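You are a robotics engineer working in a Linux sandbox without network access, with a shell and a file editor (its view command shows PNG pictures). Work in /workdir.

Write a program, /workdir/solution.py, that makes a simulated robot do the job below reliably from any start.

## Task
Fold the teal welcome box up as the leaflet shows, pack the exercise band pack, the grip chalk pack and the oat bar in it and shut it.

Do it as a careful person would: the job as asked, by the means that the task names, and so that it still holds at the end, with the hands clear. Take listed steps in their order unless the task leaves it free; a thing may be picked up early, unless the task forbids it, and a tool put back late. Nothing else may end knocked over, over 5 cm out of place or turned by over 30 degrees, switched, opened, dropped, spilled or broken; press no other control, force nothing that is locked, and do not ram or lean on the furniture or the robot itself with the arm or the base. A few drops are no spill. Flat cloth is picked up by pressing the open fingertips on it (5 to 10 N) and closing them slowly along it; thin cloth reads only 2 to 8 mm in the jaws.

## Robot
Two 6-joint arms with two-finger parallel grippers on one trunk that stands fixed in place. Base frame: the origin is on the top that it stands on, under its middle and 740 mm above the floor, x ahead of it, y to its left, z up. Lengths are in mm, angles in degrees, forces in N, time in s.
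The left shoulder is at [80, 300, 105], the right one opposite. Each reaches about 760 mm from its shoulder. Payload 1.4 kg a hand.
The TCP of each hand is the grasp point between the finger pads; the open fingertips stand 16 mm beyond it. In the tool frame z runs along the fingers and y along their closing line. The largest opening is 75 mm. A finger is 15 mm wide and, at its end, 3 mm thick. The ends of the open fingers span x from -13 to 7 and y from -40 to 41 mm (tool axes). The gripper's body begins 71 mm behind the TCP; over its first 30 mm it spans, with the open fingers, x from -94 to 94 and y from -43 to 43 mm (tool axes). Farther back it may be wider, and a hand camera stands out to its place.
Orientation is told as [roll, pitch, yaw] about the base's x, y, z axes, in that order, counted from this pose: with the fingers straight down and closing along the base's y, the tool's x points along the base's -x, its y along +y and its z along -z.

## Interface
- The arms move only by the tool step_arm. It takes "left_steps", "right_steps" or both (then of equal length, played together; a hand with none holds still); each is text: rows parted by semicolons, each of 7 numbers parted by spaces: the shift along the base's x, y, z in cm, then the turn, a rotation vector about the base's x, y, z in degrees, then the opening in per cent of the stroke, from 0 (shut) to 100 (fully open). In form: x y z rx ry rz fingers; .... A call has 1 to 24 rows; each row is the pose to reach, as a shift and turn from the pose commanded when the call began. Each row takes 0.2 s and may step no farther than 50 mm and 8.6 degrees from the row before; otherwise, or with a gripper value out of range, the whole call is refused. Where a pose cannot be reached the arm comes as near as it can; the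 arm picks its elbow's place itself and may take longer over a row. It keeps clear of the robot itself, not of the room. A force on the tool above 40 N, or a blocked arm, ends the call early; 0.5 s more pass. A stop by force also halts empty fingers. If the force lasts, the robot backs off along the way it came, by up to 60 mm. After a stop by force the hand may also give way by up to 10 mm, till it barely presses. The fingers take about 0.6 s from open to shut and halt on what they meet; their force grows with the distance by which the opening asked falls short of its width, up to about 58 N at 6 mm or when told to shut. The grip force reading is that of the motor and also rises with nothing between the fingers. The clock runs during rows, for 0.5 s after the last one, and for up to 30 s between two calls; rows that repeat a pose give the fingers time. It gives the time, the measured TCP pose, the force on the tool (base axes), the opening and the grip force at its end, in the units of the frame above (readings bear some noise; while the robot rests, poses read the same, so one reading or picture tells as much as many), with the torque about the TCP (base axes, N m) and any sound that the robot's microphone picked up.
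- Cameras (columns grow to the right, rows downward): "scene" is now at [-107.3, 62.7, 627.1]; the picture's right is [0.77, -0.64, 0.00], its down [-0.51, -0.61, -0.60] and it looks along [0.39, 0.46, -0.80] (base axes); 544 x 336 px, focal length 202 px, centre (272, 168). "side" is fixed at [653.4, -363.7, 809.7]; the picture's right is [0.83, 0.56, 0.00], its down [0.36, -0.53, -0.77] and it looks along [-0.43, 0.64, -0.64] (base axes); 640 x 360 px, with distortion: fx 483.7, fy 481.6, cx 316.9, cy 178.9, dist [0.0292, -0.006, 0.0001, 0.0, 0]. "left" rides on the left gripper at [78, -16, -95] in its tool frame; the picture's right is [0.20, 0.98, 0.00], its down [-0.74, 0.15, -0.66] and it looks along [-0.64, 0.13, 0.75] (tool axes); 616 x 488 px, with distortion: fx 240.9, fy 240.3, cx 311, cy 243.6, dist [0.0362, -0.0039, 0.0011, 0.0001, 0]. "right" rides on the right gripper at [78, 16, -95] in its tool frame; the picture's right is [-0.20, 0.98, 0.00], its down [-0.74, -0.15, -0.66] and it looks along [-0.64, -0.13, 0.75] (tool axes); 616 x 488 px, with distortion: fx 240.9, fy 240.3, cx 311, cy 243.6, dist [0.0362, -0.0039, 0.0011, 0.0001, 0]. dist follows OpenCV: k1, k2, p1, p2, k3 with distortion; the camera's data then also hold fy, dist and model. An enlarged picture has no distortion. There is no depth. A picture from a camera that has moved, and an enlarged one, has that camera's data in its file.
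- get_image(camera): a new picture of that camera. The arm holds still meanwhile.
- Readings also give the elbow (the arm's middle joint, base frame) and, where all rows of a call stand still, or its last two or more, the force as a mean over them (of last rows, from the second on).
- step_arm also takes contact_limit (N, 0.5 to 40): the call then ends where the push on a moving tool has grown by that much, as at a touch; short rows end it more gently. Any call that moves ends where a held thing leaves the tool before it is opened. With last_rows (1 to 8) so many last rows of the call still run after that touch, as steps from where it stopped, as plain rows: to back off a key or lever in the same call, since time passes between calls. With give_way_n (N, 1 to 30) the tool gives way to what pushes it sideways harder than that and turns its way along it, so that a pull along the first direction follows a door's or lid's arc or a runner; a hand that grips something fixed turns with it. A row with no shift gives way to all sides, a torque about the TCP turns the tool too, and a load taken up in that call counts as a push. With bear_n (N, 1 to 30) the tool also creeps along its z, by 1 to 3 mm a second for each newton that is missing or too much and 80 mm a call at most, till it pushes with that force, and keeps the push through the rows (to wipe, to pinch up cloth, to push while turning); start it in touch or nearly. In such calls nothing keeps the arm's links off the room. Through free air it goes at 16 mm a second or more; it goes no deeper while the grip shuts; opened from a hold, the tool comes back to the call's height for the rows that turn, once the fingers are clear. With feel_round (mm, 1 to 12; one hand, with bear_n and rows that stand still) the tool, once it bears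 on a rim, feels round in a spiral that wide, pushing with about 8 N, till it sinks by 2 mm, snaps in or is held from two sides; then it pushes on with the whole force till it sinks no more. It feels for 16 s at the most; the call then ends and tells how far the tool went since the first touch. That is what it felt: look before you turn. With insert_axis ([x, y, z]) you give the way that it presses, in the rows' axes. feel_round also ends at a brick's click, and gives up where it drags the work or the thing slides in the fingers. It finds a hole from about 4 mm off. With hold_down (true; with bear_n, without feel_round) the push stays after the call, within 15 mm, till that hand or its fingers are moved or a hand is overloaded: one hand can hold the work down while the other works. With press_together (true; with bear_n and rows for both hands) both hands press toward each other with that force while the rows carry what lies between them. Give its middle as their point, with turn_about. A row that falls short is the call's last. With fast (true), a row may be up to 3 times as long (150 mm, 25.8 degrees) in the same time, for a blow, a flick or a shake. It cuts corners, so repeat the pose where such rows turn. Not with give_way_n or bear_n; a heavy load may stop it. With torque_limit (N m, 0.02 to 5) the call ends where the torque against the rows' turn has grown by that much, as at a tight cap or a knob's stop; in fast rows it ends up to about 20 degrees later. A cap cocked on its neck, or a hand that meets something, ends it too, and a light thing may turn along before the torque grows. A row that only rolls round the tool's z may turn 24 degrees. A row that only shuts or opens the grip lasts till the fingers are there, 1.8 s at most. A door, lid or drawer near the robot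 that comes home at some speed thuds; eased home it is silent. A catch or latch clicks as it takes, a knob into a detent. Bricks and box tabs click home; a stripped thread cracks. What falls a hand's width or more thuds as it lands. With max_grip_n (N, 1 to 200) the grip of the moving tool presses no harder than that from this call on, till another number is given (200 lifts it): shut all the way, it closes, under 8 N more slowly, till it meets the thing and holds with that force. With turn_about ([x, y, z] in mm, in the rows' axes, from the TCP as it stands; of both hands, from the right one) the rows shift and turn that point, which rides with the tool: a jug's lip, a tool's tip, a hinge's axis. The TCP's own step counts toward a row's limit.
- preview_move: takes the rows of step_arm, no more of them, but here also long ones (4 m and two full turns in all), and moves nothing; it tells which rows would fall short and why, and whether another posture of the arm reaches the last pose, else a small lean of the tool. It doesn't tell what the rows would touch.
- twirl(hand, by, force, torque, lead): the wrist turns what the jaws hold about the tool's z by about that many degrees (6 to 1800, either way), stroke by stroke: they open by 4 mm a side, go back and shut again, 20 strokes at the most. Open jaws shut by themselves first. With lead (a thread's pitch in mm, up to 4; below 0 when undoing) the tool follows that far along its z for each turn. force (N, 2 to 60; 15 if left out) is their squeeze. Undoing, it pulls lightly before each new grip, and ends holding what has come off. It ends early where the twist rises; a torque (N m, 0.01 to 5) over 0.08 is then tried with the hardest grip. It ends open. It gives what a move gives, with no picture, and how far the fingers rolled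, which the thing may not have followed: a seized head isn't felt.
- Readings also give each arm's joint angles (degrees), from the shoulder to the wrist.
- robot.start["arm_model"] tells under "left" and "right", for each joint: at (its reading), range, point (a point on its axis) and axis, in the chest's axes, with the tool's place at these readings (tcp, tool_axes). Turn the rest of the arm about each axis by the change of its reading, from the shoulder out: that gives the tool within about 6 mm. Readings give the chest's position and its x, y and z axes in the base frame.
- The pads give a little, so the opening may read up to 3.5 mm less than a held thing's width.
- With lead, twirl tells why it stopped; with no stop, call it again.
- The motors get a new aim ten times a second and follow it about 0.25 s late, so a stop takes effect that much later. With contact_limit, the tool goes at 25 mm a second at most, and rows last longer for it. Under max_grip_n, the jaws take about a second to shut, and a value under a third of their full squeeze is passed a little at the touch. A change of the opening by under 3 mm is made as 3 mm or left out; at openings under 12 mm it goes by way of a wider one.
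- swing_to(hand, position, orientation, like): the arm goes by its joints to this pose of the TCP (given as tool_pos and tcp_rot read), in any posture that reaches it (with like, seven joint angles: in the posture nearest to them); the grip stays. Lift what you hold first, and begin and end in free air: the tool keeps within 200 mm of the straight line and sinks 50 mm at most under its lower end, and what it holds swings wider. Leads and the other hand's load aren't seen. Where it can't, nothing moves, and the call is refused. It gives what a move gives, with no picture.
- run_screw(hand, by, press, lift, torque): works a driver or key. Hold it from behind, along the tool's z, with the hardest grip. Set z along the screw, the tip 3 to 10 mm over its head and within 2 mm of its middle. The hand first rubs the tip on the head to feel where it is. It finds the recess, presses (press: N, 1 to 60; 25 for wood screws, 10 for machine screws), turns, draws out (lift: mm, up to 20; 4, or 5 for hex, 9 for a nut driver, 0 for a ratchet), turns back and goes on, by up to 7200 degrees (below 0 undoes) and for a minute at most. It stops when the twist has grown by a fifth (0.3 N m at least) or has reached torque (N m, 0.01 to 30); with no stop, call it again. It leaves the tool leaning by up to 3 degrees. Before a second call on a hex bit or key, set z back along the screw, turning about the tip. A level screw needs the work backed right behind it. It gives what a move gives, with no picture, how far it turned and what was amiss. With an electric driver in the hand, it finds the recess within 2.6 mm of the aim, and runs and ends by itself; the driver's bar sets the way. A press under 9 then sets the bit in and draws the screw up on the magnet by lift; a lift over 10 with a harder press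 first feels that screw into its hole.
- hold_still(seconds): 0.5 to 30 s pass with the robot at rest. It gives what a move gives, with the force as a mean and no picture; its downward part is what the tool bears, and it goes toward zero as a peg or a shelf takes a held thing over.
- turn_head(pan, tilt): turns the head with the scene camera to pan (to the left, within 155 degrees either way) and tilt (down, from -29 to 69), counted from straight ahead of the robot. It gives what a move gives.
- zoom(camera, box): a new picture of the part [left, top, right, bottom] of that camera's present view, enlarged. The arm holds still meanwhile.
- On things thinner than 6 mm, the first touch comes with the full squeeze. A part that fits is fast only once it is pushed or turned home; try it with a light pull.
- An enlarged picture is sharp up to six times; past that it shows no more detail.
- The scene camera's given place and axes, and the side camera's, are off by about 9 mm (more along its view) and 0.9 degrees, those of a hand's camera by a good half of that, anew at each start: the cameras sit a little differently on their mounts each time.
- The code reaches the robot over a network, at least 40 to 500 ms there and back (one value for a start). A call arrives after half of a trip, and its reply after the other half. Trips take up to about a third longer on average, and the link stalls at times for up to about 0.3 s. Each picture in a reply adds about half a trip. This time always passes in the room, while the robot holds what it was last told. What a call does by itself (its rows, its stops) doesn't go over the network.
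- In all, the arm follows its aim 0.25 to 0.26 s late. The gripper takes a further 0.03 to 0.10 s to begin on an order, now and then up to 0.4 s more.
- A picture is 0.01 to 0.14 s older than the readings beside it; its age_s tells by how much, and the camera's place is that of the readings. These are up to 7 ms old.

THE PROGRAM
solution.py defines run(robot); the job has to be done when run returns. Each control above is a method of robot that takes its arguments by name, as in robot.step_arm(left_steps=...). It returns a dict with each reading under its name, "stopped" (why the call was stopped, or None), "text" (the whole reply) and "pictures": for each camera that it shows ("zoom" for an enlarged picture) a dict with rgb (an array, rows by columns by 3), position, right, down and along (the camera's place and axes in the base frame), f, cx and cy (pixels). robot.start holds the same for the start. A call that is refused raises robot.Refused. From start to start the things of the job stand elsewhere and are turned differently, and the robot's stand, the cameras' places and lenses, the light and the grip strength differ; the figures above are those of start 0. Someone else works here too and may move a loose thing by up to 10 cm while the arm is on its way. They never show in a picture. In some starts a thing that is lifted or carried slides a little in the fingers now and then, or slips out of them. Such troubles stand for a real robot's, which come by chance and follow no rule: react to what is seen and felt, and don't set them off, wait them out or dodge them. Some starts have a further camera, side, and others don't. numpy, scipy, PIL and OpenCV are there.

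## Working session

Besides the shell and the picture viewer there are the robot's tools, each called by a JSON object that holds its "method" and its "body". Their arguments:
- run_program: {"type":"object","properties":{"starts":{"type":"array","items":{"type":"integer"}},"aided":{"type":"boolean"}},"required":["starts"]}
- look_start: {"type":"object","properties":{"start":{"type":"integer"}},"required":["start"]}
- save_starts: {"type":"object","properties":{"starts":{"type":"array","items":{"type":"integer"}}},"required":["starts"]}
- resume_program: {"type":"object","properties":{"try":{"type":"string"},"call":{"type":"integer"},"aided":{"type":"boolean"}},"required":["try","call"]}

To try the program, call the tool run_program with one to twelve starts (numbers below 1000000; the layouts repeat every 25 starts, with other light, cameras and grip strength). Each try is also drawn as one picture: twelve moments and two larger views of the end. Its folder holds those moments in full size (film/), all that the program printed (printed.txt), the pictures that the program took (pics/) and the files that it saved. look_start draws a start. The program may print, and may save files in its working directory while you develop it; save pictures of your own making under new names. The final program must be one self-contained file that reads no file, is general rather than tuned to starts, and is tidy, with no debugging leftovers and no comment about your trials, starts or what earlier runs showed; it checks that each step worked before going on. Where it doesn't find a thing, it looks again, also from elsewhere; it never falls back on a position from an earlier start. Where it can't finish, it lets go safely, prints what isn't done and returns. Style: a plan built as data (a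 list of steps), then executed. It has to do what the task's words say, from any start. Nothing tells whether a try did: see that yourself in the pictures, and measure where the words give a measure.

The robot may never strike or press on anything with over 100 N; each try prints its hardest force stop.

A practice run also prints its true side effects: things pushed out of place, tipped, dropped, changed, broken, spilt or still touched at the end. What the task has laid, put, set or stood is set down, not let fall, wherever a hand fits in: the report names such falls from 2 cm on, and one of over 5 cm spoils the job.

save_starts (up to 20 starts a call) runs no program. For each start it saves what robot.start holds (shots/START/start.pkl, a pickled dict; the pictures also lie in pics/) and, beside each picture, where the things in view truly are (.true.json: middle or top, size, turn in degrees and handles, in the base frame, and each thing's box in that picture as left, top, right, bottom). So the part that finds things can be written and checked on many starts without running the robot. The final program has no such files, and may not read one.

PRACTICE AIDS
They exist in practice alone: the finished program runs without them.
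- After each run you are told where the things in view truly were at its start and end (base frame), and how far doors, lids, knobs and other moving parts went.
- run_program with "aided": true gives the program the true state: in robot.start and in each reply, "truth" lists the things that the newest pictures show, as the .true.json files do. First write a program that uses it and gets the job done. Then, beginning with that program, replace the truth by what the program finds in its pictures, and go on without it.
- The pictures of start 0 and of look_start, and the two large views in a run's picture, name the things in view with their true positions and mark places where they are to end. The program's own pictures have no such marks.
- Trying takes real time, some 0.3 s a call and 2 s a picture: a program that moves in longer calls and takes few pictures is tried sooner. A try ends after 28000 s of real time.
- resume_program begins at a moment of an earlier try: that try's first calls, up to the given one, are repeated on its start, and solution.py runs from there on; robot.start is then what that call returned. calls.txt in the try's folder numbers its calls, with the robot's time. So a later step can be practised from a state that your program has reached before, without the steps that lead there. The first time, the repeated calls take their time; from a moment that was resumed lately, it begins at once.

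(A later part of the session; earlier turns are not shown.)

```bash
cd /workdir && sed -n 89,172p runs/073_start53/printed.txt | sed -E "s/(lbe|lfe|rbe|rfe)\??=[0-9-]+( |$)//g; s/ t0//" | cut -c1-190; echo ------; awk '/INJECT right roll155/{p=1} p' runs/073_start54/printed.txt | sed -E "s/(lbe|lfe|rbe|rfe)\??=[0-9-]+( |$)//g; s/ t0//" | cut -c1-190 | head -48
```

```text
CHECKPOINT s5 call 276
STEP 6 roll the left wall over t=675 cpu=110
  seen #277 [272.   -0.9  -0.2] 281/326 f=77 b=66 l=-4 t=2  | box 270,-1,2 y-1 bw?=64 fw?=77 
  seen #282 [270.2   3.5  -0.3] 185/216 f=91 b=68  | box 267,3,2 y-1 t1 bw=66 fw=91 
    before #285 l[-18.2 226.7   6.2] F[-0.4  1.1  0.8] g0.0 
    under #286 l[-19.5 198.5   5.1] F[ 1.6  2.1 -1.1] g0.0 
    down #288 l[-17.6 198.2   4.1] F[ 1.2  4.  -1.3] g0.0 
    sweep 28 f1.2 s1.00 lag-1.9/0.0 #289 l[-17.6 187.2  44.3] F[-0.2  2.2 -2. ] g0.0 
    sweep 49 f0.8 s1.00 lag-0.2/0.0 #290 l[-15.8 170.   74.8] F[1.7 2.  0.6] g12.6 
    sweep 70 f0.8 s1.00 lag-0.2/0.0 #291 l[ -9.4 145.3  95. ] F[-0.5  2.  -0.4] g35.3 
    sweep 92 f0.8 s1.00 lag-0.4/0.0 #292 l[ -0.4 116.3 101.1] F[-2.2  3.4 -1.2] g58.1 
    sweep 45 f2.0 s1.00 lag-1.1/0.0 #293 l[-0.5 84.3 89.6] F[ 3.3 -0.3  3.3] g61.2 
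    sweep 92 f1.5 s1.00 lag1.7/0.0 #294 l[-1.6 69.8 56.8] F[0.2 1.  4.2] g70.7 
  seen #298 [271.4  -0.1  -1.5] 127/148 f=84 b=68 l=-4  | box 268,1,2 y-2 bw?=66 fw=84 liw=22 low=81 lwt=66 
    astride #304 r[82.5 66.6 69. ] F[ 2.8  0.  -0.3] g50.4 
    pinch #305 r[82.7 67.2 69. ] F[ 1.5 -0.8  0.4] g2.4 
    upright #306 r[52.4 66.6 74. ] F[2.4 2.8 4.8] g2.1 
INJECT left roll140
Could not roll the left wall over: inj.
   TB w:2199 < f:2142 < f:2141 < roll_over:1950 < close_side:1958 < attempt:1818
    box 265,2,2 y-2 bw=86 fw=85 liw=47 low=88 lwt=95 l=3 exerc [ 30. 503.  17.] y116 t0 grip  [113. 537.  17.] y112 t0 oat b [192. 569.  16.] y109 t0
  seen #319 [260.3   2.1  -0.7] 303/365 f=84 b=81 l=-5 lw=51 lt=51 li=26 [93, 184, 213, 232, -35, -117, -119] | box 258,2,2 y-1 bw?=78 fw?=84 liw=24 low=50 lwt=55 
  seen #320 [260.2   2.1  -0.7] 301/362 f=84 b=81 l=-4 t=2  | box 258,2,2 y-1 bw?=78 fw?=84 liw=24 low=50 lwt=55 
  seen #326 [269.    1.3  -0.1] 299/358 f=84 b=77 l=-5 t=2  | box 266,1,2 y0 bw?=73 fw?=84 liw=24 low=50 lwt=55 
    astride #329 r[70.7 66.1 72.8] F[ 2.3  1.5 -0.9] g50.4 
    pinch #330 r[70.7 66.2 72.2] F[ 2.7  2.1 -0.7] g2.4 
    upright #331 r[53.3 67.3 73. ] F[2.1 2.7 5.7] g2.4 
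  seen #332 [265.9   1.2  -0.7] 291/366 f=84 b=91  | box 263,1,2 y-1 bw=86 fw=84 liw?=24 low?=50 lwt?=55 l=3 
    regain #334 l[ -3.9 122.2  60.1] F[-0.2  1.3  1.5] g72.1 
    sweep 0 f2.0 s1.00 lag-10.3/0.0 #335 l[-0.7 95.7 81. ] F[-0.6  2.3 -0.5] g50.0 
    sweep 0 f0.0 s1.00 lag-9.2/0.0 #336 l[ 0.2 76.  80.3] F[-2.4  2.3  2.9] g49.7 
    sweep 1 f0.0 s1.00 lag-4.1/0.0 #337 l[ 1.  59.4 75.2] F[-5.6  6.9 10.2] g52.8 
    roll 104 #338 l[ 1.3 59.  70.4] F[-7.2  6.3 15.1] g52.5 
    roll 119 #339 l[ 3.1 60.2 66.4] F[-8.7  6.3 19.6] g49.3 
    roll 134 #340 l[ 4.6 61.5 62.7] F[-9.4  4.7 21.5] g44.1 
    roll 149 #341 l[ 5.3 65.3 60.1] F[-11.    4.2  25.3] g35.0 
    roll 164 #342 l[ 4.8 72.4 58.9] F[-16.    4.7  33.1] g23.1 
    roll 180 #343 l[15.2 75.6 60. ] F[-13.4  10.2  27.8] g9.1 
    squeeze 0 #344 l[16.6 77.  60. ] F[-9.9  7.8 25.8] g0.0 
Could not roll the left wall over: the side wall does not go home.
   TB roll_home:1444 < f:2141 < f:2141 < regain_side:1420 < roll_over:1940 < close_side:1958 < attempt:1818
    box 272,-2,2 y-3 bw=85 fw?=83 liw=10 low=92 lwt=85 l=5 exerc [ 30. 503.  17.] y116 t0 grip  [113. 537.  17.] y112 t0 oat b [192. 569.  16.] y109 t0
  seen #353 [272.6  -0.1  -3.4] 302/356 f=84 b=81 l=-5 lw=54 lt=51 li=26 [79, 170, 222, 241, -17, -108, -103] | box 270,0,2 y-4 bw?=78 fw?=83 liw=22 low=52 lwt=55 
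  seen #354 [272.5  -0.1  -3.4] 308/361 f=84 b=80 l=-3 t=2  | box 270,0,2 y-4 bw?=78 fw?=83 liw=22 low=52 lwt=55 
    astride #360 r[67.8 65.5 75.3] F[0.1 0.2 1.1] g50.4 
    pinch #361 r[67.4 65.6 74.4] F[0.6 0.9 1.4] g2.4 
    upright #362 r[55.  66.1 74.4] F[2.3 1.2 6.6] g2.4 
  seen #363 [271.4   0.2  -3.3] 315/360 f=83 b=90  | box 269,0,2 y-4 bw=86 fw=83 liw?=22 low?=52 lwt?=55 l=3 
    regain #365 l[ -3.3 121.6  63.1] F[-0.7  1.8  1.6] g71.8 
    sweep 0 f2.0 s1.00 lag-7.9/0.0 #366 l[-1.7 95.7 79.5] F[0.5 1.7 0.1] g50.8 
    sweep 0 f0.0 s1.00 lag-7.3/0.0 #367 l[ 0.4 76.4 79.1] F[-3.3  2.8  2.3] g50.8 
    sweep 1 f0.0 s1.00 lag-1.5/0.0 #368 l[ 1.3 61.4 74.7] F[-5.7  6.2 10.5] g53.5 
    roll 104 #369 l[ 1.2 61.2 69.7] F[-7.4  6.7 15.8] g53.5 
    roll 119 #370 l[ 3.3 62.2 66.1] F[-8.8  6.2 19.2] g50.4 
    roll 134 #371 l[ 4.9 64.1 62.1] F[-9.1  5.3 22.5] g44.4 
    roll 149 #372 l[ 5.7 67.8 60. ] F[-12.4   5.9  25.7] g35.7 
    roll 164 #373 l[14.3 73.8 60.6] F[-14.2   4.5  28.8] g22.4 
    roll 180 #374 l[17.7 78.7 59.7] F[-13.   10.9  26.2] g9.1 
    squeeze 0 #375 l[19.4 79.2 59.5] F[-10.1   8.1  23.5] g0.0 
Could not roll the left wall over: the side wall does not go home.
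   TB roll_home:1444 < f:2141 < f:2141 < regain_side:1420 < roll_over:1940 < close_side:1958 < attempt:1818
    box 280,-2,2 y-6 bw=87 fw?=83 liw=18 low=91 lwt=88 l=4 exerc [ 30. 503.  17.] y116 t0 grip  [113. 537.  17.] y112 t0 oat b [192. 569.  16.] y109 t0
  seen #384 [279.3  -0.5  -6.3] 296/355 f=84 b=81 l=-3 lw=53 lt=52 li=25 [84, 185, 215, 233, -14, -103, -95] | box 277,-1,2 y-7 bw?=78 fw?=84 liw=22 low=52 lwt=55 
  seen #385 [279.2  -0.4  -6.3] 283/336 f=84 b=80 l=-3 t=2  | box 277,-1,2 y-7 bw?=78 fw?=84 liw=22 low=52 lwt=55 
    astride #390 r[66.7 66.3 73.8] F[2.6 0.5 0.6] g50.4 
    pinch #391 r[65.3 66.7 72.4] F[ 1.5 -0.1  1.4] g2.4 
    upright #392 r[53.4 68.1 72.1] F[2.  2.4 5.6] g2.4 
  seen #393 [274.   -3.7  -3.9] 308/359 f=84 b=90  | box 271,-4,2 y-4 bw=86 fw=84 liw?=22 low?=52 lwt?=55 l=3 
    regain #395 l[ -2.8 122.5  62.5] F[-0.1  1.6  1.5] g71.8 
    sweep 0 f2.0 s1.00 lag-6.6/0.0 #396 l[-1.3 96.9 77.8] F[-0.4  0.9 -0.4] g50.8 
    sweep 0 f0.2 s1.00 lag-4.6/0.0 #397 l[ 0.1 79.3 77.6] F[-2.6  2.5  1.1] g50.8 
    sweep 1 f0.0 s1.00 lag-0.8/0.0 #398 l[ 1.5 61.9 74.3] F[-6.8  6.9 11.5] g53.5 
    roll 104 #399 l[ 1.5 62.2 69. ] F[-7.   6.8 15. ] g53.5 
    roll 119 #400 l[ 3.5 63.2 66.1] F[-9.9  5.8 20.6] g50.4 
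    roll 134 #401 l[ 5.  64.9 61.7] F[-8.6  3.3 20.7] g44.4 
    roll 149 #402 l[ 5.7 68.7 59.7] F[-11.1   4.6  24.8] g35.7 
    roll 164 #403 l[13.9 73.6 60.6] F[-13.    5.7  28.6] g22.8 
    roll 180 #404 l[14.6 79.6 59.9] F[-14.2  11.6  27.5] g9.8 
    squeeze 0 #405 l[16.1 81.5 59.6] F[-10.8   8.7  24.7] g0.0 
Could not roll the left wall over: the side wall does not go home.
   TB roll_home:1444 < f:2141 < f:2141 < regain_side:1420 < roll_over:1940 < close_side:1958 < attempt:1818
    box 280,-6,2 y-6 bw=87 fw?=83 liw=18 low=91 lwt=87 l=4 exerc [ 30. 503.  17.] y116 t0 grip  [113. 537.  17.] y112 t0 oat b [192. 569.  16.] y109 t0
CHECKPOINT fail call 413
                                                                                                                                                                                              
------
INJECT right roll155
  TEXT 436 right hand out of reach, approached as far as the arm can: row 2 (row 2: the arm would meet the other arm; short by 4.0 mm and 2.0 degrees)
Could not roll the right wall over: inj.
   TB w:2199 < f:2142 < roll_over:1944 < close_side:1958 < attempt:1818
    box 258,1,2 y1 bw?=88 fw=91 liw=92 low=90 lwt=88 riw=48 row=90 rwt=98 exerc [ 58. 532.  17.] y112 t0 grip  [143. 560.  17.] y108 t0 oat b [224. 586.  16.] y105 t0
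ANCHOR left [-0.9  0.1  1.3  0.  -0.8  1.3]
  seen #445 [257.5  -4.9  -1.4] 287/327 f=91 b=90 l=-2 rw=52 rt=51 ri=29 [70, 201, 236, 238, -30, -117, -108] | box 256,0,2 y-1 bw?=88 fw?=91 liw?=92 low=90 lwt=88 riw=24 row=51 rwt=56
  seen #446 [257.4  -5.   -1.4] 289/328 f=91 b=91 l=-3 t=1  | box 256,0,2 y-1 bw?=88 fw?=91 liw?=92 low=90 lwt=88 riw=24 row=51 rwt=56
  seen #454 [277.6  -3.7   0.7] 215/307 f=91 b=91 l=-3 t=1  | box 276,1,2 y1 bw?=89 fw?=91 liw=92 low=90 lwt=88 riw=24 row=37 rwt=56
  seen #459 [275.7  -3.4   0.6] 125/216 f=90 b=91  | box 274,2,2 y1 bw=89 fw=91 liw=92 low=90 lwt=88 riw?=24 row?=37 rwt?=56
    regain #461 r[ -9.8 121.4  52.1] F[-0.2  2.   2.6] g72.5 
    sweep 0 f2.0 s1.00 lag-11.9/0.0 #462 r[-2.2 94.7 82.5] F[-0.7  0.7 -0.6] g48.2 
    sweep 0 f0.0 s1.00 lag-5.8/0.0 #463 r[-0.9 80.3 78. ] F[-2.4  1.9  0.6] g48.2 
    sweep 1 f0.0 s1.00 lag-9.9/0.0 #464 r[ 1.9 56.7 73.5] F[-1.3  3.1  3.2] g51.2 
    roll 104 #465 r[ 2.3 56.1 70.9] F[-3.8  3.5 11. ] g51.0 
    roll 119 #466 r[ 3.9 56.4 65.8] F[-6.   4.4 14.7] g47.9 
    roll 134 #467 r[ 5.5 57.8 60.9] F[-5.6  2.5 16.2] g43.7 
    roll 149 #468 r[ 6.4 61.  57.8] F[-7.3  3.8 19.1] g34.7 
    roll 164 #469 r[13.5 63.3 59.1] F[-8.7  3.5 24.1] g22.4 
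    roll 180 #470 r[17.5 63.2 57.9] F[-7.6  6.6 19. ] g9.8 
    squeeze 0 #471 r[19.3 62.9 55.9] F[-5.   4.3 17.1] g0.0 
Could not roll the right wall over: the side wall does not go home.
   TB roll_home:1444 < f:2141 < f:2141 < regain_side:1420 < roll_over:1940 < close_side:1958 < attempt:1818
    box 280,6,2 y3 bw?=89 fw=91 liw=92 low=90 lwt=88 riw=50 row=74 rwt=66 exerc [ 58. 532.  17.] y112 t0 grip  [143. 560.  17.] y108 t0 oat b [224. 586.  16.] y105 t0
ANCHOR right [ 0.4 -0.1  1.2 -0.5  0.8 -0.5]
  seen #480 [280.6   1.6   1.5] 275/309 f=91 b=92 l=-3 rw=49 rt=51 ri=30 [74, 175, 233, 163, -3, -76, -75] | box 279,6,2 y2 bw?=90 fw?=91 liw=92 low=90 lwt=88 riw=25 row=48 rwt=57
  seen #481 [280.6   1.6   1.6] 279/309 f=90 b=92 l=-3 t=1  | box 279,6,2 y2 bw?=90 fw?=91 liw=92 low=90 lwt=88 riw=25 row=48 rwt=57
  seen #486 [279.6   3.1   1.8] 189/217 f=90 b=92  | box 278,8,2 y3 bw=90 fw=91 liw=92 low=90 lwt=88 riw?=25 row?=48 rwt?=57
    regain #488 r[ -0.7 118.6  60. ] F[-1.2  1.9  1.4] g71.4 
    sweep 0 f2.0 s1.00 lag-17.0/0.0 #489 r[ 4.  93.8 86.4] F[ 1.2  0.2 -1.2] g48.4 
    sweep 0 f0.0 s1.00 lag-8.3/0.0 #490 r[ 4.1 79.2 78.9] F[-2.   2.6 -0.1] g48.4 
    sweep 1 f0.0 s1.00 lag-12.2/0.0 #491 r[ 4.5 54.4 74.3] F[-2.2  3.2  2.8] g51.5 
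    roll 104 #492 r[ 4.6 53.3 72.2] F[-4.   2.6  9.7] g51.2 
    roll 119 #493 r[ 6.4 53.9 67.2] F[-5.7  5.3 14.7] g48.2 
    roll 134 #494 r[ 8.3 54.2 63.4] F[-6.   2.8 15.8] g44.8 
    roll 149 #495 r[ 9.2 58.1 58.6] F[-7.6  3.  19.8] g34.7 
    roll 164 #496 r[15.1 61.7 59.2] F[-8.9  4.2 24.3] g22.1 
    roll 180 #497 r[18.8 60.7 58.5] F[-8.   6.9 18.2] g8.7 
    squeeze 0 #498 r[20.6 62.2 57.4] F[-6.   5.6 16.8] g0.0 
Could not roll the right wall over: the side wall does not go home.
   TB roll_home:1444 < f:2141 < f:2141 < regain_side:1420 < roll_over:1940 < close_side:1958 < attempt:1818
    box 282,11,2 y4 bw?=90 fw=91 liw=92 low=90 lwt=88 riw=50 row=68 rwt=66 exerc [ 58. 532.  17.] y112 t0 grip  [143. 560.  17.] y108 t0 oat b [224. 586.  16.] y105 t0
  seen #506 [283.6   5.9   2.8] 272/309 f=90 b=92 l=-3 rw=49 rt=52 ri=30 [71, 170, 228, 165, -5, -84, -84] | box 282,11,2 y4 bw?=90 fw?=90 liw=92 low=90 lwt=87 riw=26 row=48 rwt=57
  seen #507 [283.6   5.9   2.8] 283/309 f=90 b=92 l=-4 t=1  | box 282,11,2 y4 bw?=90 fw?=90 liw=92 low=90 lwt=87 riw=26 row=48 rwt=57
  seen #512 [282.8   4.6   2.8] 191/218 f=90 b=92  | box 281,10,2 y4 bw=90 fw=90 liw=92 low=90 lwt=87 riw?=26 row?=48 rwt?=57
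    regain #514 r[  1.  117.2  61. ] F[-1.1  2.4  1.2] g71.7 
    sweep 0 f2.0 s1.00 lag-19.0/0.0 #515 r[ 3.7 90.9 85.3] F[ 0.5  1.5 -0.1] g48.4 
    sweep 0 f0.0 s1.00 lag-9.0/0.0 #516 r[ 2.3 78.5 79.3] F[-2.1  1.6 -0.3] g48.7 
```

```bash
cd /workdir && awk '/INJECT left roll155/{p=1} p' runs/073_start56/printed.txt | sed -E "s/(lbe|lfe|rbe|rfe)\??=[0-9-]+( |$)//g; s/ t0//" | cut -c1-190 | head -34; cat src/a_geom.py | sed -n 1,109p
```

```text
INJECT left roll155
Could not roll the left wall over: inj.
   TB w:2199 < f:2142 < f:2141 < roll_over:1950 < close_side:1958 < attempt:1818
    box 269,2,2 y-3 bw=86 fw=85 liw=60 low=89 lwt=96 l=2 exerc [ 33. 522.  17.] y105 t0 grip  [121. 539.  17.] y101 t0 oat b [205. 555.  16.] y98 t0
  seen #370 [253.2  -0.8  -0.7] 301/366 f=84 b=81 l=-5 lw=52 lt=49 li=37 [77, 170, 214, 127, -50, -142, -136] | box 260,0,2 y-1 bw?=77 fw?=84 liw=30 low=50 lwt=56 
  seen #371 [253.2  -0.8  -0.8] 286/341 f=84 b=80 l=-4 t=1  | box 260,0,2 y-1 bw?=77 fw?=84 liw=30 low=50 lwt=56 
  seen #377 [261.8   0.9   0.2] 287/336 f=83 b=76 l=-5 t=1  | box 268,2,2 y0 bw?=73 fw?=83 liw=30 low=50 lwt=56 
    astride #380 r[70.7 65.9 72.3] F[ 3.4  1.  -0.1] g50.2 
    pinch #381 r[70.9 65.5 72.3] F[2.8 1.5 0.7] g2.3 
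    upright #382 r[51.2 66.8 72.9] F[2.1 0.2 5.9] g2.2 
  seen #383 [258.    0.7  -0.5] 268/340 f=83 b=91  | box 264,2,2 y0 bw=85 fw=83 liw?=30 low?=50 lwt?=56 l=3 
    regain #385 l[ -7.4 115.   51.5] F[-0.5  2.2  0.8] g72.0 
    sweep 0 f2.0 s1.00 lag-14.8/0.0 #386 l[-1.3 89.2 79.2] F[-0.6  2.4 -0.4] g49.9 
    sweep 0 f0.0 s1.00 lag-3.0/0.0 #387 l[-0.7 80.1 67.9] F[-0.   2.5 -0.2] g50.0 
    sweep 1 f0.0 s1.00 lag0.2/0.0 #388 l[-1.5 66.6 52.8] F[-0.5  3.4  0.4] g50.0 
    roll 109 #389 l[-5.8 69.2 40.5] F[-0.2  2.2  0.9] g50.0 
    roll 123 #390 l[-7.4 71.3 29.9] F[ 0.4  2.3 -1.3] g47.2 
    roll 137 #391 l[-8.5 75.  21.1] F[-1.4  1.4 -1. ] g44.3 
    roll 151 #392 l[-7.3 73.8 16.9] F[ 0.4 -1.   3.4] g33.5 
STOP call 393 stopped in row 5 (left hand): the held thing left the tool; the commanded pose is now the 
    roll 165 #395 l[-6.4 79.8 14.5] F[-2.2  0.2 10.5] g20.9 
    roll 180 #396 l[-7.  83.6 14.2] F[-2.2  3.7  4.3] g11.3 
    squeeze 0 #397 l[-6.5 84.9 14.1] F[-2.2  4.2  2.3] g8.5 
    ajar #398 l[-13.6  84.7  23.7] F[ 0.3  1.2 -1.6] g17.5 
    seat 4 #400 l[-15.9  84.8  22.1] F[ 1.3 -0.7  8.5] g8.8 
    seat 8 #401 l[-16.7  84.5  21.3] F[-0.1 -0.2 14.2] g8.8 
    seat 12 #402 l[-18.   83.9  20.2] F[-2.3 -0.6 21.1] g8.8 
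    ajar #404 l[-14.4  83.1  25.4] F[-0.5  0.5 -1. ] g16.9 
  SOUND 405 heard: click, click
    seat 4 #406 l[-15.8  84.5  24.6] F[-1.1 -0.9 11.6] g8.8 
    let go #410 l[-51.   83.   79.4] F[ 1.2  0.5 -2.3] g40.0 
  seen #416 [258.3   0.7  -0.3] 283/315 f=88 b=89 l=-1 lw=89 lt=85 li=95 [246, 55, 1, 35, -134, -186, -172] | box 265,2,2 y0 bw?=87 fw?=88 liw=98 low=90 lwt=81 
    above #419 l[ 0.  82.5 70.2] F[-0.6  0.5  1.3] g0.0 
    press 4 #420 l[-2.3 86.3 60.9] F[-2.1 -1.4  8.5] g0.0 
"""Fold the teal mailer box up, pack three things in it and shut it.

The arms and cameras are first measured against the flat blank. After that each fold is a
fingertip path in the box's own axes, and each step is checked by camera, jaws or sound.
Lengths are in mm, angles in degrees and forces in N.
"""
from contextlib import suppress
from functools import lru_cache
from itertools import product

import cv2
import numpy as np
from scipy.optimize import least_squares
from scipy.spatial.transform import Rotation

HANDS = ("left", "right")
SIGN = {"left": 1, "right": -1}
EX, EY, EZ = np.eye(3)
DOWN = np.diag([-1.0, 1.0, -1.0])


class Trouble(Exception):
    """A step did not work."""


# ------------------------------------------------------------------ geometry

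def vec(*a):
    return np.array(a, float)


def unit(v):
    v = np.asarray(v, float)
    return v / np.linalg.norm(v)


def rot(v):
    """Rotation matrix of a rotation vector in degrees."""
    return cv2.Rodrigues(np.radians(np.asarray(v, float)))[0]


def rotvec(R):
    return np.degrees(Rotation.from_matrix(R).as_rotvec())


def rot_z(a):
    return rot([0, 0, a])


def sind(a):
    return np.sin(np.radians(a))


def cosd(a):
    return np.cos(np.radians(a))


def heading(v):
    return np.degrees(np.arctan2(v[1], v[0]))


def wrap(a):
    return (a + 180) % 360 - 180


def frame(z, y):
    """Tool axes with the fingers along z, closing as nearly along y as can be."""
    z, y = unit(z), np.asarray(y, float)
    y = unit(y - z * (y @ z))
    return np.column_stack([np.cross(y, z), y, z])


def pointing(azimuth, tilt, roll):
    """Tool axes: the fingers lean by tilt toward azimuth. At roll 0 they close in the plane of that lean,
    with the camera to the right of it."""
    return rot_z(azimuth) @ rot([0, -tilt, 0]) @ rot_z(90 + roll) @ DOWN


def project(cam, P):
    d = np.asarray(P, float) - cam["position"]
    z = np.maximum(d @ cam["along"], 1.0)
    x, y = d @ cam["right"] / z, d @ cam["down"] / z
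    if cam.get("dist") is not None:
        k1, k2, p1, p2, _ = cam["dist"]
        r2 = np.minimum(x * x + y * y, 4.0)
        k = 1 + k1 * r2 + k2 * r2 * r2
        x, y = x * k + 2 * p1 * x * y + p2 * (r2 + 2 * x * x), y * k + p1 * (r2 + 2 * y * y) + 2 * p2 * x * y
    return np.stack([cam["cx"] + cam["f"] * x, cam["cy"] + cam.get("fy", cam["f"]) * y], -1)


def cam_axes(cam):
    return np.column_stack([cam["right"], cam["down"], cam["along"]])


def placed(cam, p, A):
    return dict(cam, position=p, right=A[:, 0], down=A[:, 1], along=A[:, 2])


def shifted(cam, x):
    """The camera moved by x[:3] and turned by x[3:6], in base axes."""
    return placed(cam, cam["position"] + x[:3], rot(x[3:6]) @ cam_axes(cam))


def sample(img, uv):
    uv = uv.astype(np.float32) - 0.5
    if not uv.size:
        return uv[..., 0]
    return cv2.remap(img, uv[..., 0], uv[..., 1], cv2.INTER_LINEAR, borderValue=(np.nan,) * 3)
```

```bash
cd /workdir && sed -n 12,70p runs/073_start55/printed.txt | sed -E "s/(lbe|lfe|rbe|rfe)\??=[0-9-]+( |$)//g; s/ t0//" | cut -c1-170; grep -n "" runs/073_start55/calls.txt | sed -n 165,200p | cut -c1-150
```

```text
CHECKPOINT s2 call 115
STEP 3 stand the front and back walls up t=208 cpu=32
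[269.   28.5 -95.6] 331.0 box 277,27,2 y-96 
[294.5  36.4 -89.4] 332.0 box 303,35,2 y-90 
    under #137 l[-92.8  63.5 -25.4] F[-2.   3.3 -0.9] g0.0 
    sweep 15 f3.0 s1.00 lag2.6/0.0 #138 l[-92.9  64.5  -1.1] F[ 0.8 -0.3 -6.6] g0.0 
    sweep 33 f3.4 s1.00 lag1.7/0.0 #139 l[-86.9  64.   15.5] F[-0.3  0.3 -6.7] g0.0 
    sweep 51 f3.7 s1.00 lag3.5/0.0 #140 l[-82.2  63.3  23.5] F[-0.3  0.  -8.6] g0.0 
    sweep 69 f4.4 s1.00 lag8.6/0.0 #141 l[-78.3  64.3  28. ] F[-4.2  1.1 -7.7] g0.0 
    sweep 87 f6.6 s1.00 lag1.8/0.0 #142 l[-62.2  64.5  37. ] F[-5.8  3.6 -3.2] g0.0 
    sweep 105 f7.3 s1.00 lag-1.8/0.0 #143 l[-47.   64.3  37.8] F[-5.1  4.4 -1.5] g0.0 
    sweep 117 f6.2 s1.00 lag-4.1/0.0 #144 l[-37.7  63.8  34.4] F[-4.9  1.8  1.1] g0.0 
  seen #146 [294.4  36.1 -89.7] 217/237 f=57 [207, 199, -42] | box 303,35,1 y-90 fw=57
INJECT front short
    sweep 63 f3.0 s1.00 lag-5.5/0.0 #148 l[-73.3  18.2  42.7] F[-2.   3.1 -1.9] g0.0 
    sweep 81 f1.6 s1.00 lag-0.3/0.0 #149 l[-63.9  18.3  44.9] F[-3.2  2.3 -0.2] g0.0 
    sweep 99 f1.4 s1.00 lag0.1/0.0 #150 l[-49.6  18.4  46.2] F[-2.5  3.3  0.5] g0.0 
    sweep 12 f1.0 s1.00 lag-3.2/0.0 #156 r[245.6  64.7  60.2] F[ 2.  -0.3 -2.1] g0.0 
    sweep 30 f0.5 s1.00 lag-2.2/0.0 #157 r[216.9  61.3 116.2] F[ 0.8 -0.5 -1.6] g0.0 
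    sweep 48 f0.1 s1.00 lag-2.7/0.0 #158 r[170.9  63.3 162.7] F[ 1.   0.6 -1.9] g0.0 
    sweep 66 f0.0 s1.00 lag-1.1/0.0 #159 r[114.9  62.7 189.9] F[ 0.   0.5 -1.2] g0.0 
    sweep 84 f0.0 s1.00 lag-0.2/0.0 #160 r[ 54.6  62.3 199.1] F[ 1.5 -2.8 -1.2] g0.0 
    sweep 102 f0.0 s1.00 lag-1.1/0.0 #161 r[ -7.7  61.9 190.2] F[ 2.  -4.5 -2.2] g0.0 
    sweep 114 f0.0 s1.00 lag-0.7/0.0 #162 r[-44.5  61.6 172.4] F[ 2.5 -5.  -2.8] g0.0 
  seen #165 [286.3  23.5 -93.2] 213/328 b=2 l=-2 t=1 [-1259, -757, -108] | box 295,22,2 y-93 fw=57
Could not stand the front and back walls up: the back is not folded far enough.
   TB require:1842 < stand_walls:1886 < attempt:1818
    box 295,22,2 y-93 fw=57 exerc [ 10. 559.  17.] y103 t0 grip  [ 99. 573.  17.] y99 t0 oat b [183. 587.  16.] y96 t0
  seen #171 [286.9  23.4 -93.2] 285/300 f=57 b=0 l=-1 t=1 [-1016, -440, 271, -1032, -443, 271, -1162, -514, 152] | box 295,22,2 y-93 fw=57
  seen #172 [286.7  23.4 -93.2] 286/299 f=57 b=1 l=-1 t=1  | box 295,22,2 y-93 fw=57
  seen #178 [293.7  11.1 -90.3] 286/300 f=57 b=0 l=-1 t=1  | box 302,10,2 y-91 fw=57
  seen #184 [292.5   7.6 -89.5] 53/299 f=57 b=1 l=-2 t=1  | box 302,1,2 y-90 fw=57
  seen #187 [293.3   2.6 -89.6] 288/299 f=57 b=0 l=-1 t=1  | box 302,1,2 y-90 fw=57
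  seen #193 [296.4  12.1 -89.6] 275/301 f=57 b=0 l=-0 t=1  | box 305,11,2 y-90 fw=57
  seen #199 [293.8   8.2 -89.1] 281/293 f=57 b=0 l=-0 t=0  | box 302,7,2 y-89 fw=57
Could not stand the front and back walls up: the box does not come into place.
   TB bring_box:1902 < stand_walls:1869 < attempt:1818
    box 302,9,2 y-90 fw=57 exerc [ 10. 559.  17.] y103 t0 grip  [ 99. 573.  17.] y99 t0 oat b [183. 587.  16.] y96 t0
  seen #208 [293.5  10.4 -89.9] 286/298 f=57 b=0 l=-1 t=1 [-997, -500, 275, -1243, -1301, 275, -1313, -1303, 12] | box 302,9,2 y-90 fw=57
  seen #209 [293.6  10.5 -89.9] 288/299 f=57 b=0 l=-0 t=1  | box 302,9,2 y-90 fw=57
  seen #215 [292.6  12.6 -89.6] 287/299 f=57 b=0 l=-0 t=0  | box 301,11,2 y-90 fw=57
  seen #221 [293.4  10.9 -89.9] 286/299 f=57 b=0 l=-1 t=0  | box 302,10,2 y-90 fw=57
  seen #227 [294.   12.1 -89.7] 287/299 f=57 b=0 l=-0 t=0  | box 302,11,2 y-90 fw=57
  seen #233 [292.6   8.2 -89.6] 282/293 f=57 b=0 l=-0 t=0  | box 301,7,2 y-90 fw=57
Could not stand the front and back walls up: the box does not come into place.
   TB bring_box:1902 < stand_walls:1869 < attempt:1818
    box 302,12,2 y-90 fw=57 exerc [ 10. 559.  17.] y103 t0 grip  [ 99. 573.  17.] y99 t0 oat b [183. 587.  16.] y96 t0
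  seen #242 [293.7  13.5 -89.8] 287/299 f=57 b=0 l=-0 t=1 [-994, -496, 276, -1001, -509, 276, -1256, -694, 15] | box 302,12,2 y-90 fw=57
  seen #243 [293.8  13.5 -89.8] 286/299 f=57 b=0 l=0 t=0  | box 302,12,2 y-90 fw=57
  seen #249 [292.8   9.2 -89.8] 282/295 f=57 b=0 l=-0 t=0  | box 301,8,2 y-90 fw=57
  seen #255 [292.4  13.6 -89.3] 283/299 f=57 b=0 l=-0 t=0  | box 301,12,2 y-89 fw=57
  seen #261 [292.8  14.1 -89.2] 290/299 f=57 b=0 l=0 t=1  | box 301,13,2 y-89 fw=57
  seen #267 [292.8  10.6 -89.4] 284/296 f=57 b=0 l=0 t=1  | box 301,9,2 y-90 fw=57
Could not stand the front and back walls up: the box does not come into place.
   TB bring_box:1902 < stand_walls:1869 < attempt:1818
    box 299,11,2 y-90 fw=57 exerc [ 10. 559.  17.] y103 t0 grip  [ 99. 573.  17.] y99 t0 oat b [183. 587.  16.] y96 t0
CHECKPOINT fail call 275
                                                                                                                                                                          
INJ#147 front short | retry#166 the back is not folded far enough | retry#205 the box does not come into place | retry#239 the box does not come into place | retry#273 th
165:165 315.4 s zoom
166:166 317.4 s zoom
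167:167 321.1 s step_arm
168:168 323.2 s step_arm
169:169 325.0 s step_arm
170:170 328.4 s step_arm
171:171 328.5 s zoom
172:172 334.1 s zoom
173:173 338.7 s step_arm
174:174 341.1 s step_arm
175:175 346.0 s step_arm
176:176 349.1 s step_arm
177:177 352.2 s step_arm
178:178 352.4 s zoom
179:179 356.8 s step_arm
180:180 359.3 s step_arm
181:181 364.4 s step_arm
182:182 367.9 s step_arm
183:183 370.9 s step_arm
184:184 371.0 s zoom
185:185 372.8 s turn_head
186:186 372.9 s get_image
187:187 373.5 s zoom
188:188 378.0 s step_arm
189:189 380.5 s step_arm
190:190 385.4 s step_arm
191:191 388.5 s step_arm
192:192 391.6 s step_arm
193:193 391.8 s zoom
194:194 396.2 s step_arm
195:195 398.7 s step_arm
196:196 403.6 s step_arm
197:197 407.1 s step_arm
198:198 410.2 s step_arm
199:199 410.3 s zoom
200:200 414.8 s step_arm
```

```bash
cd /workdir && cat tools/dry.py && cat tools/ed.py && cat src/b_arm.py
```

```text
exec(open('/workdir/tools/off.py').read())
import collections
def look(*a,**k): pass
def items(b): return ''
W=collections.defaultdict(lambda:[0,999,999,999])
_line=Arm.line
def where():
    f=sys._getframe(2); names=[]
    while f:
        n=f.f_code.co_name
        if n not in ('move','play','line','line2','go','go_to','swing','sweep','follow','<module>','<listcomp>','<dictcomp>','attempt','dry','where'): names.append(n)
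        f=f.f_back
    return '<'.join(names[:2])
def line2(s,poses,*a,**k):
    rows=_line(s,poses,*a,**k)
    m=np.linalg.norm(s.tip(rows[-1][0])[0]-poses[-1][0])+0.7*np.linalg.norm(rotvec(s.tip(rows[-1][0])[1]@poses[-1][1].T))
    w=W[where()+':'+s.hand[0]]; w[0]=max(w[0],m); return rows
Arm.line=line2
class Dry(Job):
    def play(s,free=False,**rows):
        rows={h:r for h,r in rows.items() if h in HANDS}
        for k in range(max(len(r) for r in rows.values())):
            for h,r in rows.items():
                a=s.arms[h]; a.aim,a.grip,a.push=r[min(k,len(r)-1)]; a.q=a.told=a.aim
            for h in rows:
                a=s.arms[h]; w=W[where()+':'+h[0]]; w[1]=min(w[1],s.clearance(h,a.aim)); w[3]=min(w[3],np.minimum(a.aim-a.lo,a.hi-a.aim).min())
                if s.box is not None: w[2]=min(w[2],s.limb_room(h,a.aim,s.box))
        for h in rows: s.reply[h+'_ft_force']=-s.arms[h].push; s.reply[h+'_finger_gap']=s.arms[h].grip*.75
    def observe(s,spread=None,*a,**k):
        for n in spread or {}: s.folds.setdefault(n,0)
    def lay_out(s,*a): pass
    def face(s,*a): pass
    def dwell(s,*a): pass
    def trim(s,*a,**k): pass
    def anchor(s,*a): pass
def dry(path,box,action,*args):
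    b=saved(path,Dry)
    if box is not None: b.box=np.array(box,float)
    try: action(b,*args); return b,''
    except Trouble as e: return b,str(e)
def report(show=lambda w:w[0]>2 or w[1]<25 or w[2]<10):
    print('   ',' ; '.join('%s miss%.0f clr%.0f limb%.0f'%(k,*w[:3]) for k,w in W.items() if show(w))); W.clear()
import glob
def find(old):
    hits=[p for p in sorted(glob.glob('/workdir/src/[a-z]_*.py'))+['/workdir/src/dev.py'] if old in open(p).read()]
    if len(hits)!=1: print('!!! NO UNIQUE FILE for',repr(old[:70]),hits); return None
    return hits[0]
def sub(old,new):
    p=find(old)
    if p:
        s=open(p).read()
        if s.count(old)>1: print('!!! several matches',repr(old[:70])); return
        open(p,'w').write(s.replace(old,new))
def cut(a,b,new):
    "replace from marker a up to (not including) marker b (None: the end of the file)"
    p=find(a)
    if p:
        s=open(p).read(); i=s.index(a); j=len(s) if b is None else s.index(b,i+1); open(p,'w').write(s[:i]+new+s[j:])

# ---------------------------------------------------------------------- arms

JOINTS = [0, 1, 3, 4, 5, 6]
TIP = 16.0
# Spread of an arm's unknown errors: camera mount, joint zeros, foot.
ARM_SPREAD = np.r_[[4.5] * 3, [0.4] * 3, 0.7, 0.7, 0.7, 2.2, 2, 2.5, 8, 2.5, 2.5, 0.4, 0.7, 0.3]
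STIFFNESS = vec(80, 80, 80, 10, 10, 10)
SAG = vec(0, 0.05, 0.03, 0.26, 0.45, 0)      # degrees that a link yields to one N m
PLAY = vec(0.17, 0.04, 0.01, 0.07, 0.11, 0.1)
HAND_BALLS = np.array([[-3, 0, 4, 13], [-14, 0, -18, 22], [-20, 0, -45, 30], [-55, 0, -50, 30], [-43, 0, -115, 33], [-43, 0, -155, 34],
                       [90, 0, -111, 32], [45, 0, -118, 18], [10, 0, -120, 14], [-80, 0, -98, 20]]
                      + [[x, y, -73, 26] for x in (-12, -43, -74) for y in (-25, 25)], float)
POST_BALLS = np.array([[0, 0, 20, 50]] + [[-0.2 * z, 0, z, 28] for z in range(70, 500, 40)], float)


def room(a, b):
    """The least distance between two sets of balls."""
    return (np.linalg.norm(a[:, None, :3] - b[None, :, :3], axis=2) - a[:, None, 3] - b[None, :, 3]).min()


class Arm:
    """One arm: its model, its measured errors and what it was last told."""

    def __init__(self, hand, start):
        m = start["arm_model"][hand]
        chest = np.round(np.array(start["chest position"]) / 5) * 5
        self.hand = hand
        self.at = np.array(m["at"])[JOINTS]
        self.lo, self.hi = (np.array(m["range"])[JOINTS] + [1.5, -1.5]).T
        self.points = np.array(m["point"])[JOINTS] + chest
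        self.axes = np.array([unit(m["axis"][j]) for j in JOINTS])
        self.tcp = np.array(m["tcp"]) + chest
        self.tool = frame(m["tool_axes"][2], m["tool_axes"][1])
        cam = start["pictures"][hand]
        self.lens = {k: v for k, v in cam.items() if k != "rgb"}
        self.mount = self.tool.T @ (cam["position"] - self.tcp), self.tool.T @ cam_axes(cam)
        self.err = np.zeros(len(ARM_SPREAD))
        self.q = self.at.copy()          # joints as read
        self.aim = self.at.copy()        # joints as wanted
        self.told = self.at.copy()       # joints as commanded
        self.way = np.zeros(6)           # the way each joint last moved, -1 to 1
        self.lag = np.ones((2, 6))       # friction lag as a share of the usual one, for each way
        self.grip = 100.0
        self.push = np.zeros(3)          # the force that the fingertips are to exert

    def chain(self, q):
        """Tool pose, joint points and joint axes of the faultless arm."""
        R, t, P, A = np.eye(3), np.zeros(3), [], []
        for point, axis, a in zip(self.points, self.axes, np.radians(q - self.at)):
            P.append(R @ point + t)
            A.append(R @ axis)
            R = R @ cv2.Rodrigues(axis * a)[0]
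            t = P[-1] - R @ point
        return R @ self.tcp + t, R @ self.tool, np.array(P), np.array(A)

    def load(self, q):
        """Rough gravity torques at the joints."""
        pitch = q[1] + q[2] + q[3]
        elbow = 5.0 * sind(q[1] + q[2] - 13) + sind(pitch)
        return vec(0, elbow + 8.5 * sind(q[1]), elbow, sind(pitch) * (0.8 + sind(q[4])), -0.7 * cosd(pitch) * cosd(q[4]), 0)

    def pose(self, q=None, err=None, way=None):
        """Where the tool truly is at these joint readings."""
        q, e = self.q if q is None else q, self.err if err is None else err
        load = self.load(q)
        true = q + e[6:12] + SAG * (load - [0, 7, 5, 0, 0, 0])
        true[3] += 0.15 * np.tanh(8 * load[3])
        if way is not None:
            true -= PLAY * way
        p, R = self.chain(true)[:2]
        B = rot(e[15:18])
        return B @ (p - self.points[0]) + self.points[0] + e[12:15], B @ R

    def tip(self, q=None):
        """The point between the fingertips, and the tool's axes."""
        p, R = self.pose(q)
        return p + R[:, 2] * TIP, R

    def camera(self, q=None, err=None, way=None):
        e = self.err if err is None else err
        p, R = self.pose(q, e, way)
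        return p + R @ (self.mount[0] + e[:3]), R @ rot(e[3:6]) @ self.mount[1]

    def solve(self, p, R, q=None, turn_weight=150.0):
        """Joint readings that bring the fingertips to a pose, and by how much they miss it."""
        q = np.array(self.aim if q is None else q)
        w, tried = np.r_[1, 1, 1, [turn_weight] * 3], []
        for _ in range(40):
            at, A = self.tip(q)
            miss = np.r_[p - at, cv2.Rodrigues(R @ A.T)[0].ravel()] * w
            tried.append((q, np.linalg.norm(miss)))
            if np.abs(miss).max() < 0.05:
                break
            t, A, points, axes = self.chain(q)
            jac = np.vstack([np.cross(axes, t + A[:, 2] * TIP - points).T, axes.T]) * w[:, None]
            while True:
                step = np.degrees(np.linalg.solve(jac.T @ jac + 10 * np.eye(6), jac.T @ miss))
                at_limit = ((q <= self.lo) & (step < 0)) | ((q >= self.hi) & (step > 0))
                if not jac[:, at_limit].any():
                    break
                jac[:, at_limit] = 0
            if np.abs(step).max() < 0.003:
                break
            q = np.clip(q + step * min(1, 20 / np.abs(step).max()), self.lo, self.hi)
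        return min(tried, key=lambda found: found[1])

    def reach(self, p, R):
        """Like solve, but from a natural posture instead of the present one."""
        yaw = heading(p - 190 * R[:, 2] - self.points[0])
        q = vec(yaw * self.axes[0][2], 10, 100, 60, 90, 0)
        roll = wrap(heading(rot_z(-yaw) @ R[:, 1]) - 90) * self.axes[5][2]
        q[5] = np.clip(roll, -110, 110)
        return self.solve(np.asarray(p, float), R, q)

    def spheres(self, q):
        """Balls (x, y, z, radius) that roughly fill the hand, and those that fill the arm up to the forearm."""
        p, R, P, A = self.chain(q)
        hand = [[*(p + R @ ball[:3]), ball[3]] for ball in HAND_BALLS]
        hand += [[*P[3], 38], [*(P[4] + A[4] * 20 * np.sign(A[4] @ (P[4] - P[5]))), 38]]
        limbs = [[*(P[0] * [1, 1, 0] + [0, 0, 45]), 42]]
        limbs += [[*(P[1] + (P[2] - P[1]) * t), 37] for t in np.linspace(0, 1, 7)]
        limbs += [[*(P[2] + (P[3] - P[2]) * t), 35] for t in (0.2, 0.4, 0.6, 0.8)]
        return np.array(hand), np.array(limbs)

    def friction(self, q):
        """The usual lag of each joint behind its command."""
        shoulder, elbow = np.abs(self.load(q)[1:3])
        return vec(0.5, 0.45 + 0.1 * shoulder, 0.6 + 0.1 * elbow, 0.92, 0.95, 0.97)

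    def command(self, q, way, push):
        """The joints to command so that the arm stands at q and its fingertips exert push."""
        p, R, points, axes = self.chain(q)
        torque = np.cross(axes, p + R[:, 2] * TIP - points) @ push / 1000
        return q + np.degrees(torque / STIFFNESS) + way * self.friction(q) * np.where(way > 0, self.lag[1], self.lag[0])

    def give(self):
        """The matrix of how far the fingertips yield to one newton."""
        p, R, points, axes = self.chain(self.aim)
        levers = np.cross(axes, p + R[:, 2] * TIP - points)
        return levers.T @ (levers / STIFFNESS[:, None]) / 1000

    def learn(self, moved):
        """Refine the friction lag from where a free move came to rest."""
        lag = (self.told - self.q) * self.way / self.friction(self.q)
        for j in np.nonzero((np.abs(moved) > 1.5) & (np.abs(self.way) > 0.99) & (np.abs(lag - 1) < 0.9))[0]:
            k = int(self.way[j] > 0)
            gap = lag[j] - self.lag[k, j]
            self.lag[k, j] += 0.3 * gap
            self.lag[1 - k, j] += 0.1 * gap

    def line(self, poses, step=25.0, turn=6.0):
        """Rows (joints, opening, push) along straight lines through poses (p, R[, opening[, push]])."""
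        q, grip, push, rows = self.aim, self.grip, self.push, []
        p, R = self.tip(q)
        for goal in poses:
            grip = goal[2] if len(goal) > 2 and goal[2] is not None else grip
            before, push = push, np.array(goal[3] if len(goal) > 3 else (0, 0, 0), float)
            dp, dr = goal[0] - p, rotvec(goal[1] @ R.T)
            n = int(max(np.linalg.norm(dp) / step, np.linalg.norm(dr) / turn) * 0.999) + 1
            for k in range(1, n + 1):
                q, miss = self.solve(p + dp * k / n, rot(dr * k / n) @ R, q, 40.0)
                if miss > 12:
                    raise Trouble(f"the {self.hand} arm does not reach {np.round(goal[0])}")
                rows.append((q, grip, before + (push - before) * k / n))
            p, R = goal[:2]
        return rows

    def arc(self, goal, grip=None, start=None):
        """Rows that turn all joints evenly to the goal's joints."""
        start = self.aim if start is None else start
        ends = [self.chain(start + (goal - start) * k / 6)[:2] for k in range(7)]
        n = max(max(np.linalg.norm(b[0] - a[0]) / 36, np.linalg.norm(rotvec(b[1] @ a[1].T)) / 6.5)
                for a, b in zip(ends, ends[1:]))
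        n = int(6 * n) + 1
        return [(start + (goal - start) * k / n, self.grip if grip is None else grip, np.zeros(3)) for k in range(1, n + 1)]


class Body:
    """The robot: plays joint rows on both arms and keeps the newest readings."""

    def __init__(self, robot):
        self.robot = robot
        self.arms = {h: Arm(h, robot.start) for h in HANDS}
        self.reply = robot.start
        self.heard = ""

    def note(self, reply):
        self.reply = reply
        self.heard += reply["text"].lower()
        for h, arm in self.arms.items():
            arm.q = np.array(reply[h + "_joint angles"])[JOINTS]
        return reply

    def gap(self, hand):
        return self.reply[hand + "_finger_gap"]

    def clearance(self, hand, q, other=None):
        """Room between an arm at joints q and the rest of the robot."""
        mate = self.arms["right" if hand == "left" else "left"]
        own, limbs = self.arms[hand].spheres(q)
        rest = np.vstack([*mate.spheres(mate.aim if other is None else other), POST_BALLS])
        return min(room(own, limbs[:7]), room(np.vstack([own, limbs]), rest))

    def play(self, free=False, **rows):
        """Play rows, each joint led by its friction lag, and let the joints settle. With free, nothing is being touched."""
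        options = {k: rows.pop(k) for k in list(rows) if k not in HANDS}
        n = max(len(r) for r in rows.values())
        last = {h: (self.arms[h].aim, self.arms[h].told, self.arms[h].way) for h in rows}
        began = {h: self.arms[h].aim for h in rows}
        plan = []
        for k in range(n):
            goal, parts = {}, 1
            for h, r in rows.items():
                arm, (q0, told0, way) = self.arms[h], last[h][:3]
                q, grip, push = r[min(k, len(r) - 1)]
                way = np.clip(way + (q - q0) / 0.12, -1, 1)
                goal[h] = (q, arm.command(q, way, push), way, grip, push)
                (p0, R0), (p1, R1) = arm.chain(told0)[:2], arm.chain(goal[h][1])[:2]
                parts = max(parts, int(max(np.linalg.norm(p1 - p0) / 47, np.linalg.norm(rotvec(R1 @ R0.T)) / 8.3)) + 1)
            for i in range(1, parts + 1):
                plan.append({h: (*(a + (b - a) * i / parts for a, b in zip(last[h][:2], goal[h][:2])), *goal[h][2:])
                             for h in rows})
            last = goal
        plan += plan[-1:] * (3 if free else 2)
        for k in range(0, len(plan), 24):
            part, text = plan[k:k + 24], {}
            for h in rows:
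                arm = self.arms[h]
                p0, R0 = arm.chain(arm.told)[:2]
                poses = [(*arm.chain(row[h][1])[:2], row[h][3]) for row in part]
                text[h + "_steps"] = "; ".join(
                    " ".join(f"{v:.3f}" for v in (*(p - p0) / 10, *rotvec(R @ R0.T), np.clip(g, 0, 100))) for p, R, g in poses)
            reply = self.note(self.robot.step_arm(**text, **options))
            stopped = reply["stopped"] or ("out of reach" if "out of reach" in reply["text"] else None)
            for h in rows:
                arm = self.arms[h]
                arm.aim, arm.told, arm.way, arm.grip, arm.push = part[-1][h]
                if stopped:
                    arm.aim, arm.told, arm.way, arm.push = arm.q.copy(), arm.q.copy(), np.zeros(6), np.zeros(3)
            if reply["stopped"]:
                self.regain([h for h in HANDS if h not in rows])
            if stopped:
                return stopped
        if free:
            for h in rows:
                self.arms[h].learn(self.arms[h].aim - began[h])
        return None

    def regain(self, hands):
        """A stop sets the command of an idle hand, too, to where it is: give it back its push."""
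        for h in hands:
            arm = self.arms[h]
            rows = [(arm.aim, arm.grip, arm.push * part) for part in (0.4, 0.7, 1)]
            arm.told, arm.way, arm.push = arm.q.copy(), np.zeros(6), np.zeros(3)
            for _ in range(4):
                if np.linalg.norm(rows[-1][2]) < 0.5 or not self.play(**{h: rows}):
                    break

    def anchor(self, hand):
        """Command a free hand to where it is, so that no error of the relative steps is carried along."""
        arm = self.arms[hand]
        q = arm.q.copy()
        try:
            self.note(self.robot.swing_to(hand=hand, position=list(self.reply[hand + "_tool_pos"]),
                                          orientation=list(self.reply[hand + "_tcp_rot"]), like=list(self.reply[hand + "_joint angles"])))
        except self.robot.Refused:
            return
        arm.aim, arm.told, arm.way = q, q.copy(), np.zeros(6)

    def trim(self, *hands, within=1.2):
        """Nudge free hands that came to rest off their aim."""
        for _ in range(3):
            rows = {}
            for h in hands:
                arm = self.arms[h]
                off = arm.aim - arm.q
                if np.linalg.norm(arm.tip(arm.aim)[0] - arm.tip()[0]) > within or np.abs(off).max() > 1.0:
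                    for j in np.nonzero((off * arm.way > 0.08) & (np.abs(arm.way) > 0.99))[0]:
                        k = int(arm.way[j] > 0)
                        arm.lag[k, j] = min(2.0, arm.lag[k, j] + abs(off[j]) / arm.friction(arm.q)[j])
                    arm.way = np.where(np.abs(off) > 0.08, np.sign(off), 0.5 * arm.way)
                    rows[h] = [(arm.aim, arm.grip, arm.push)]
            if not rows:
                return
            self.play(**rows)
```

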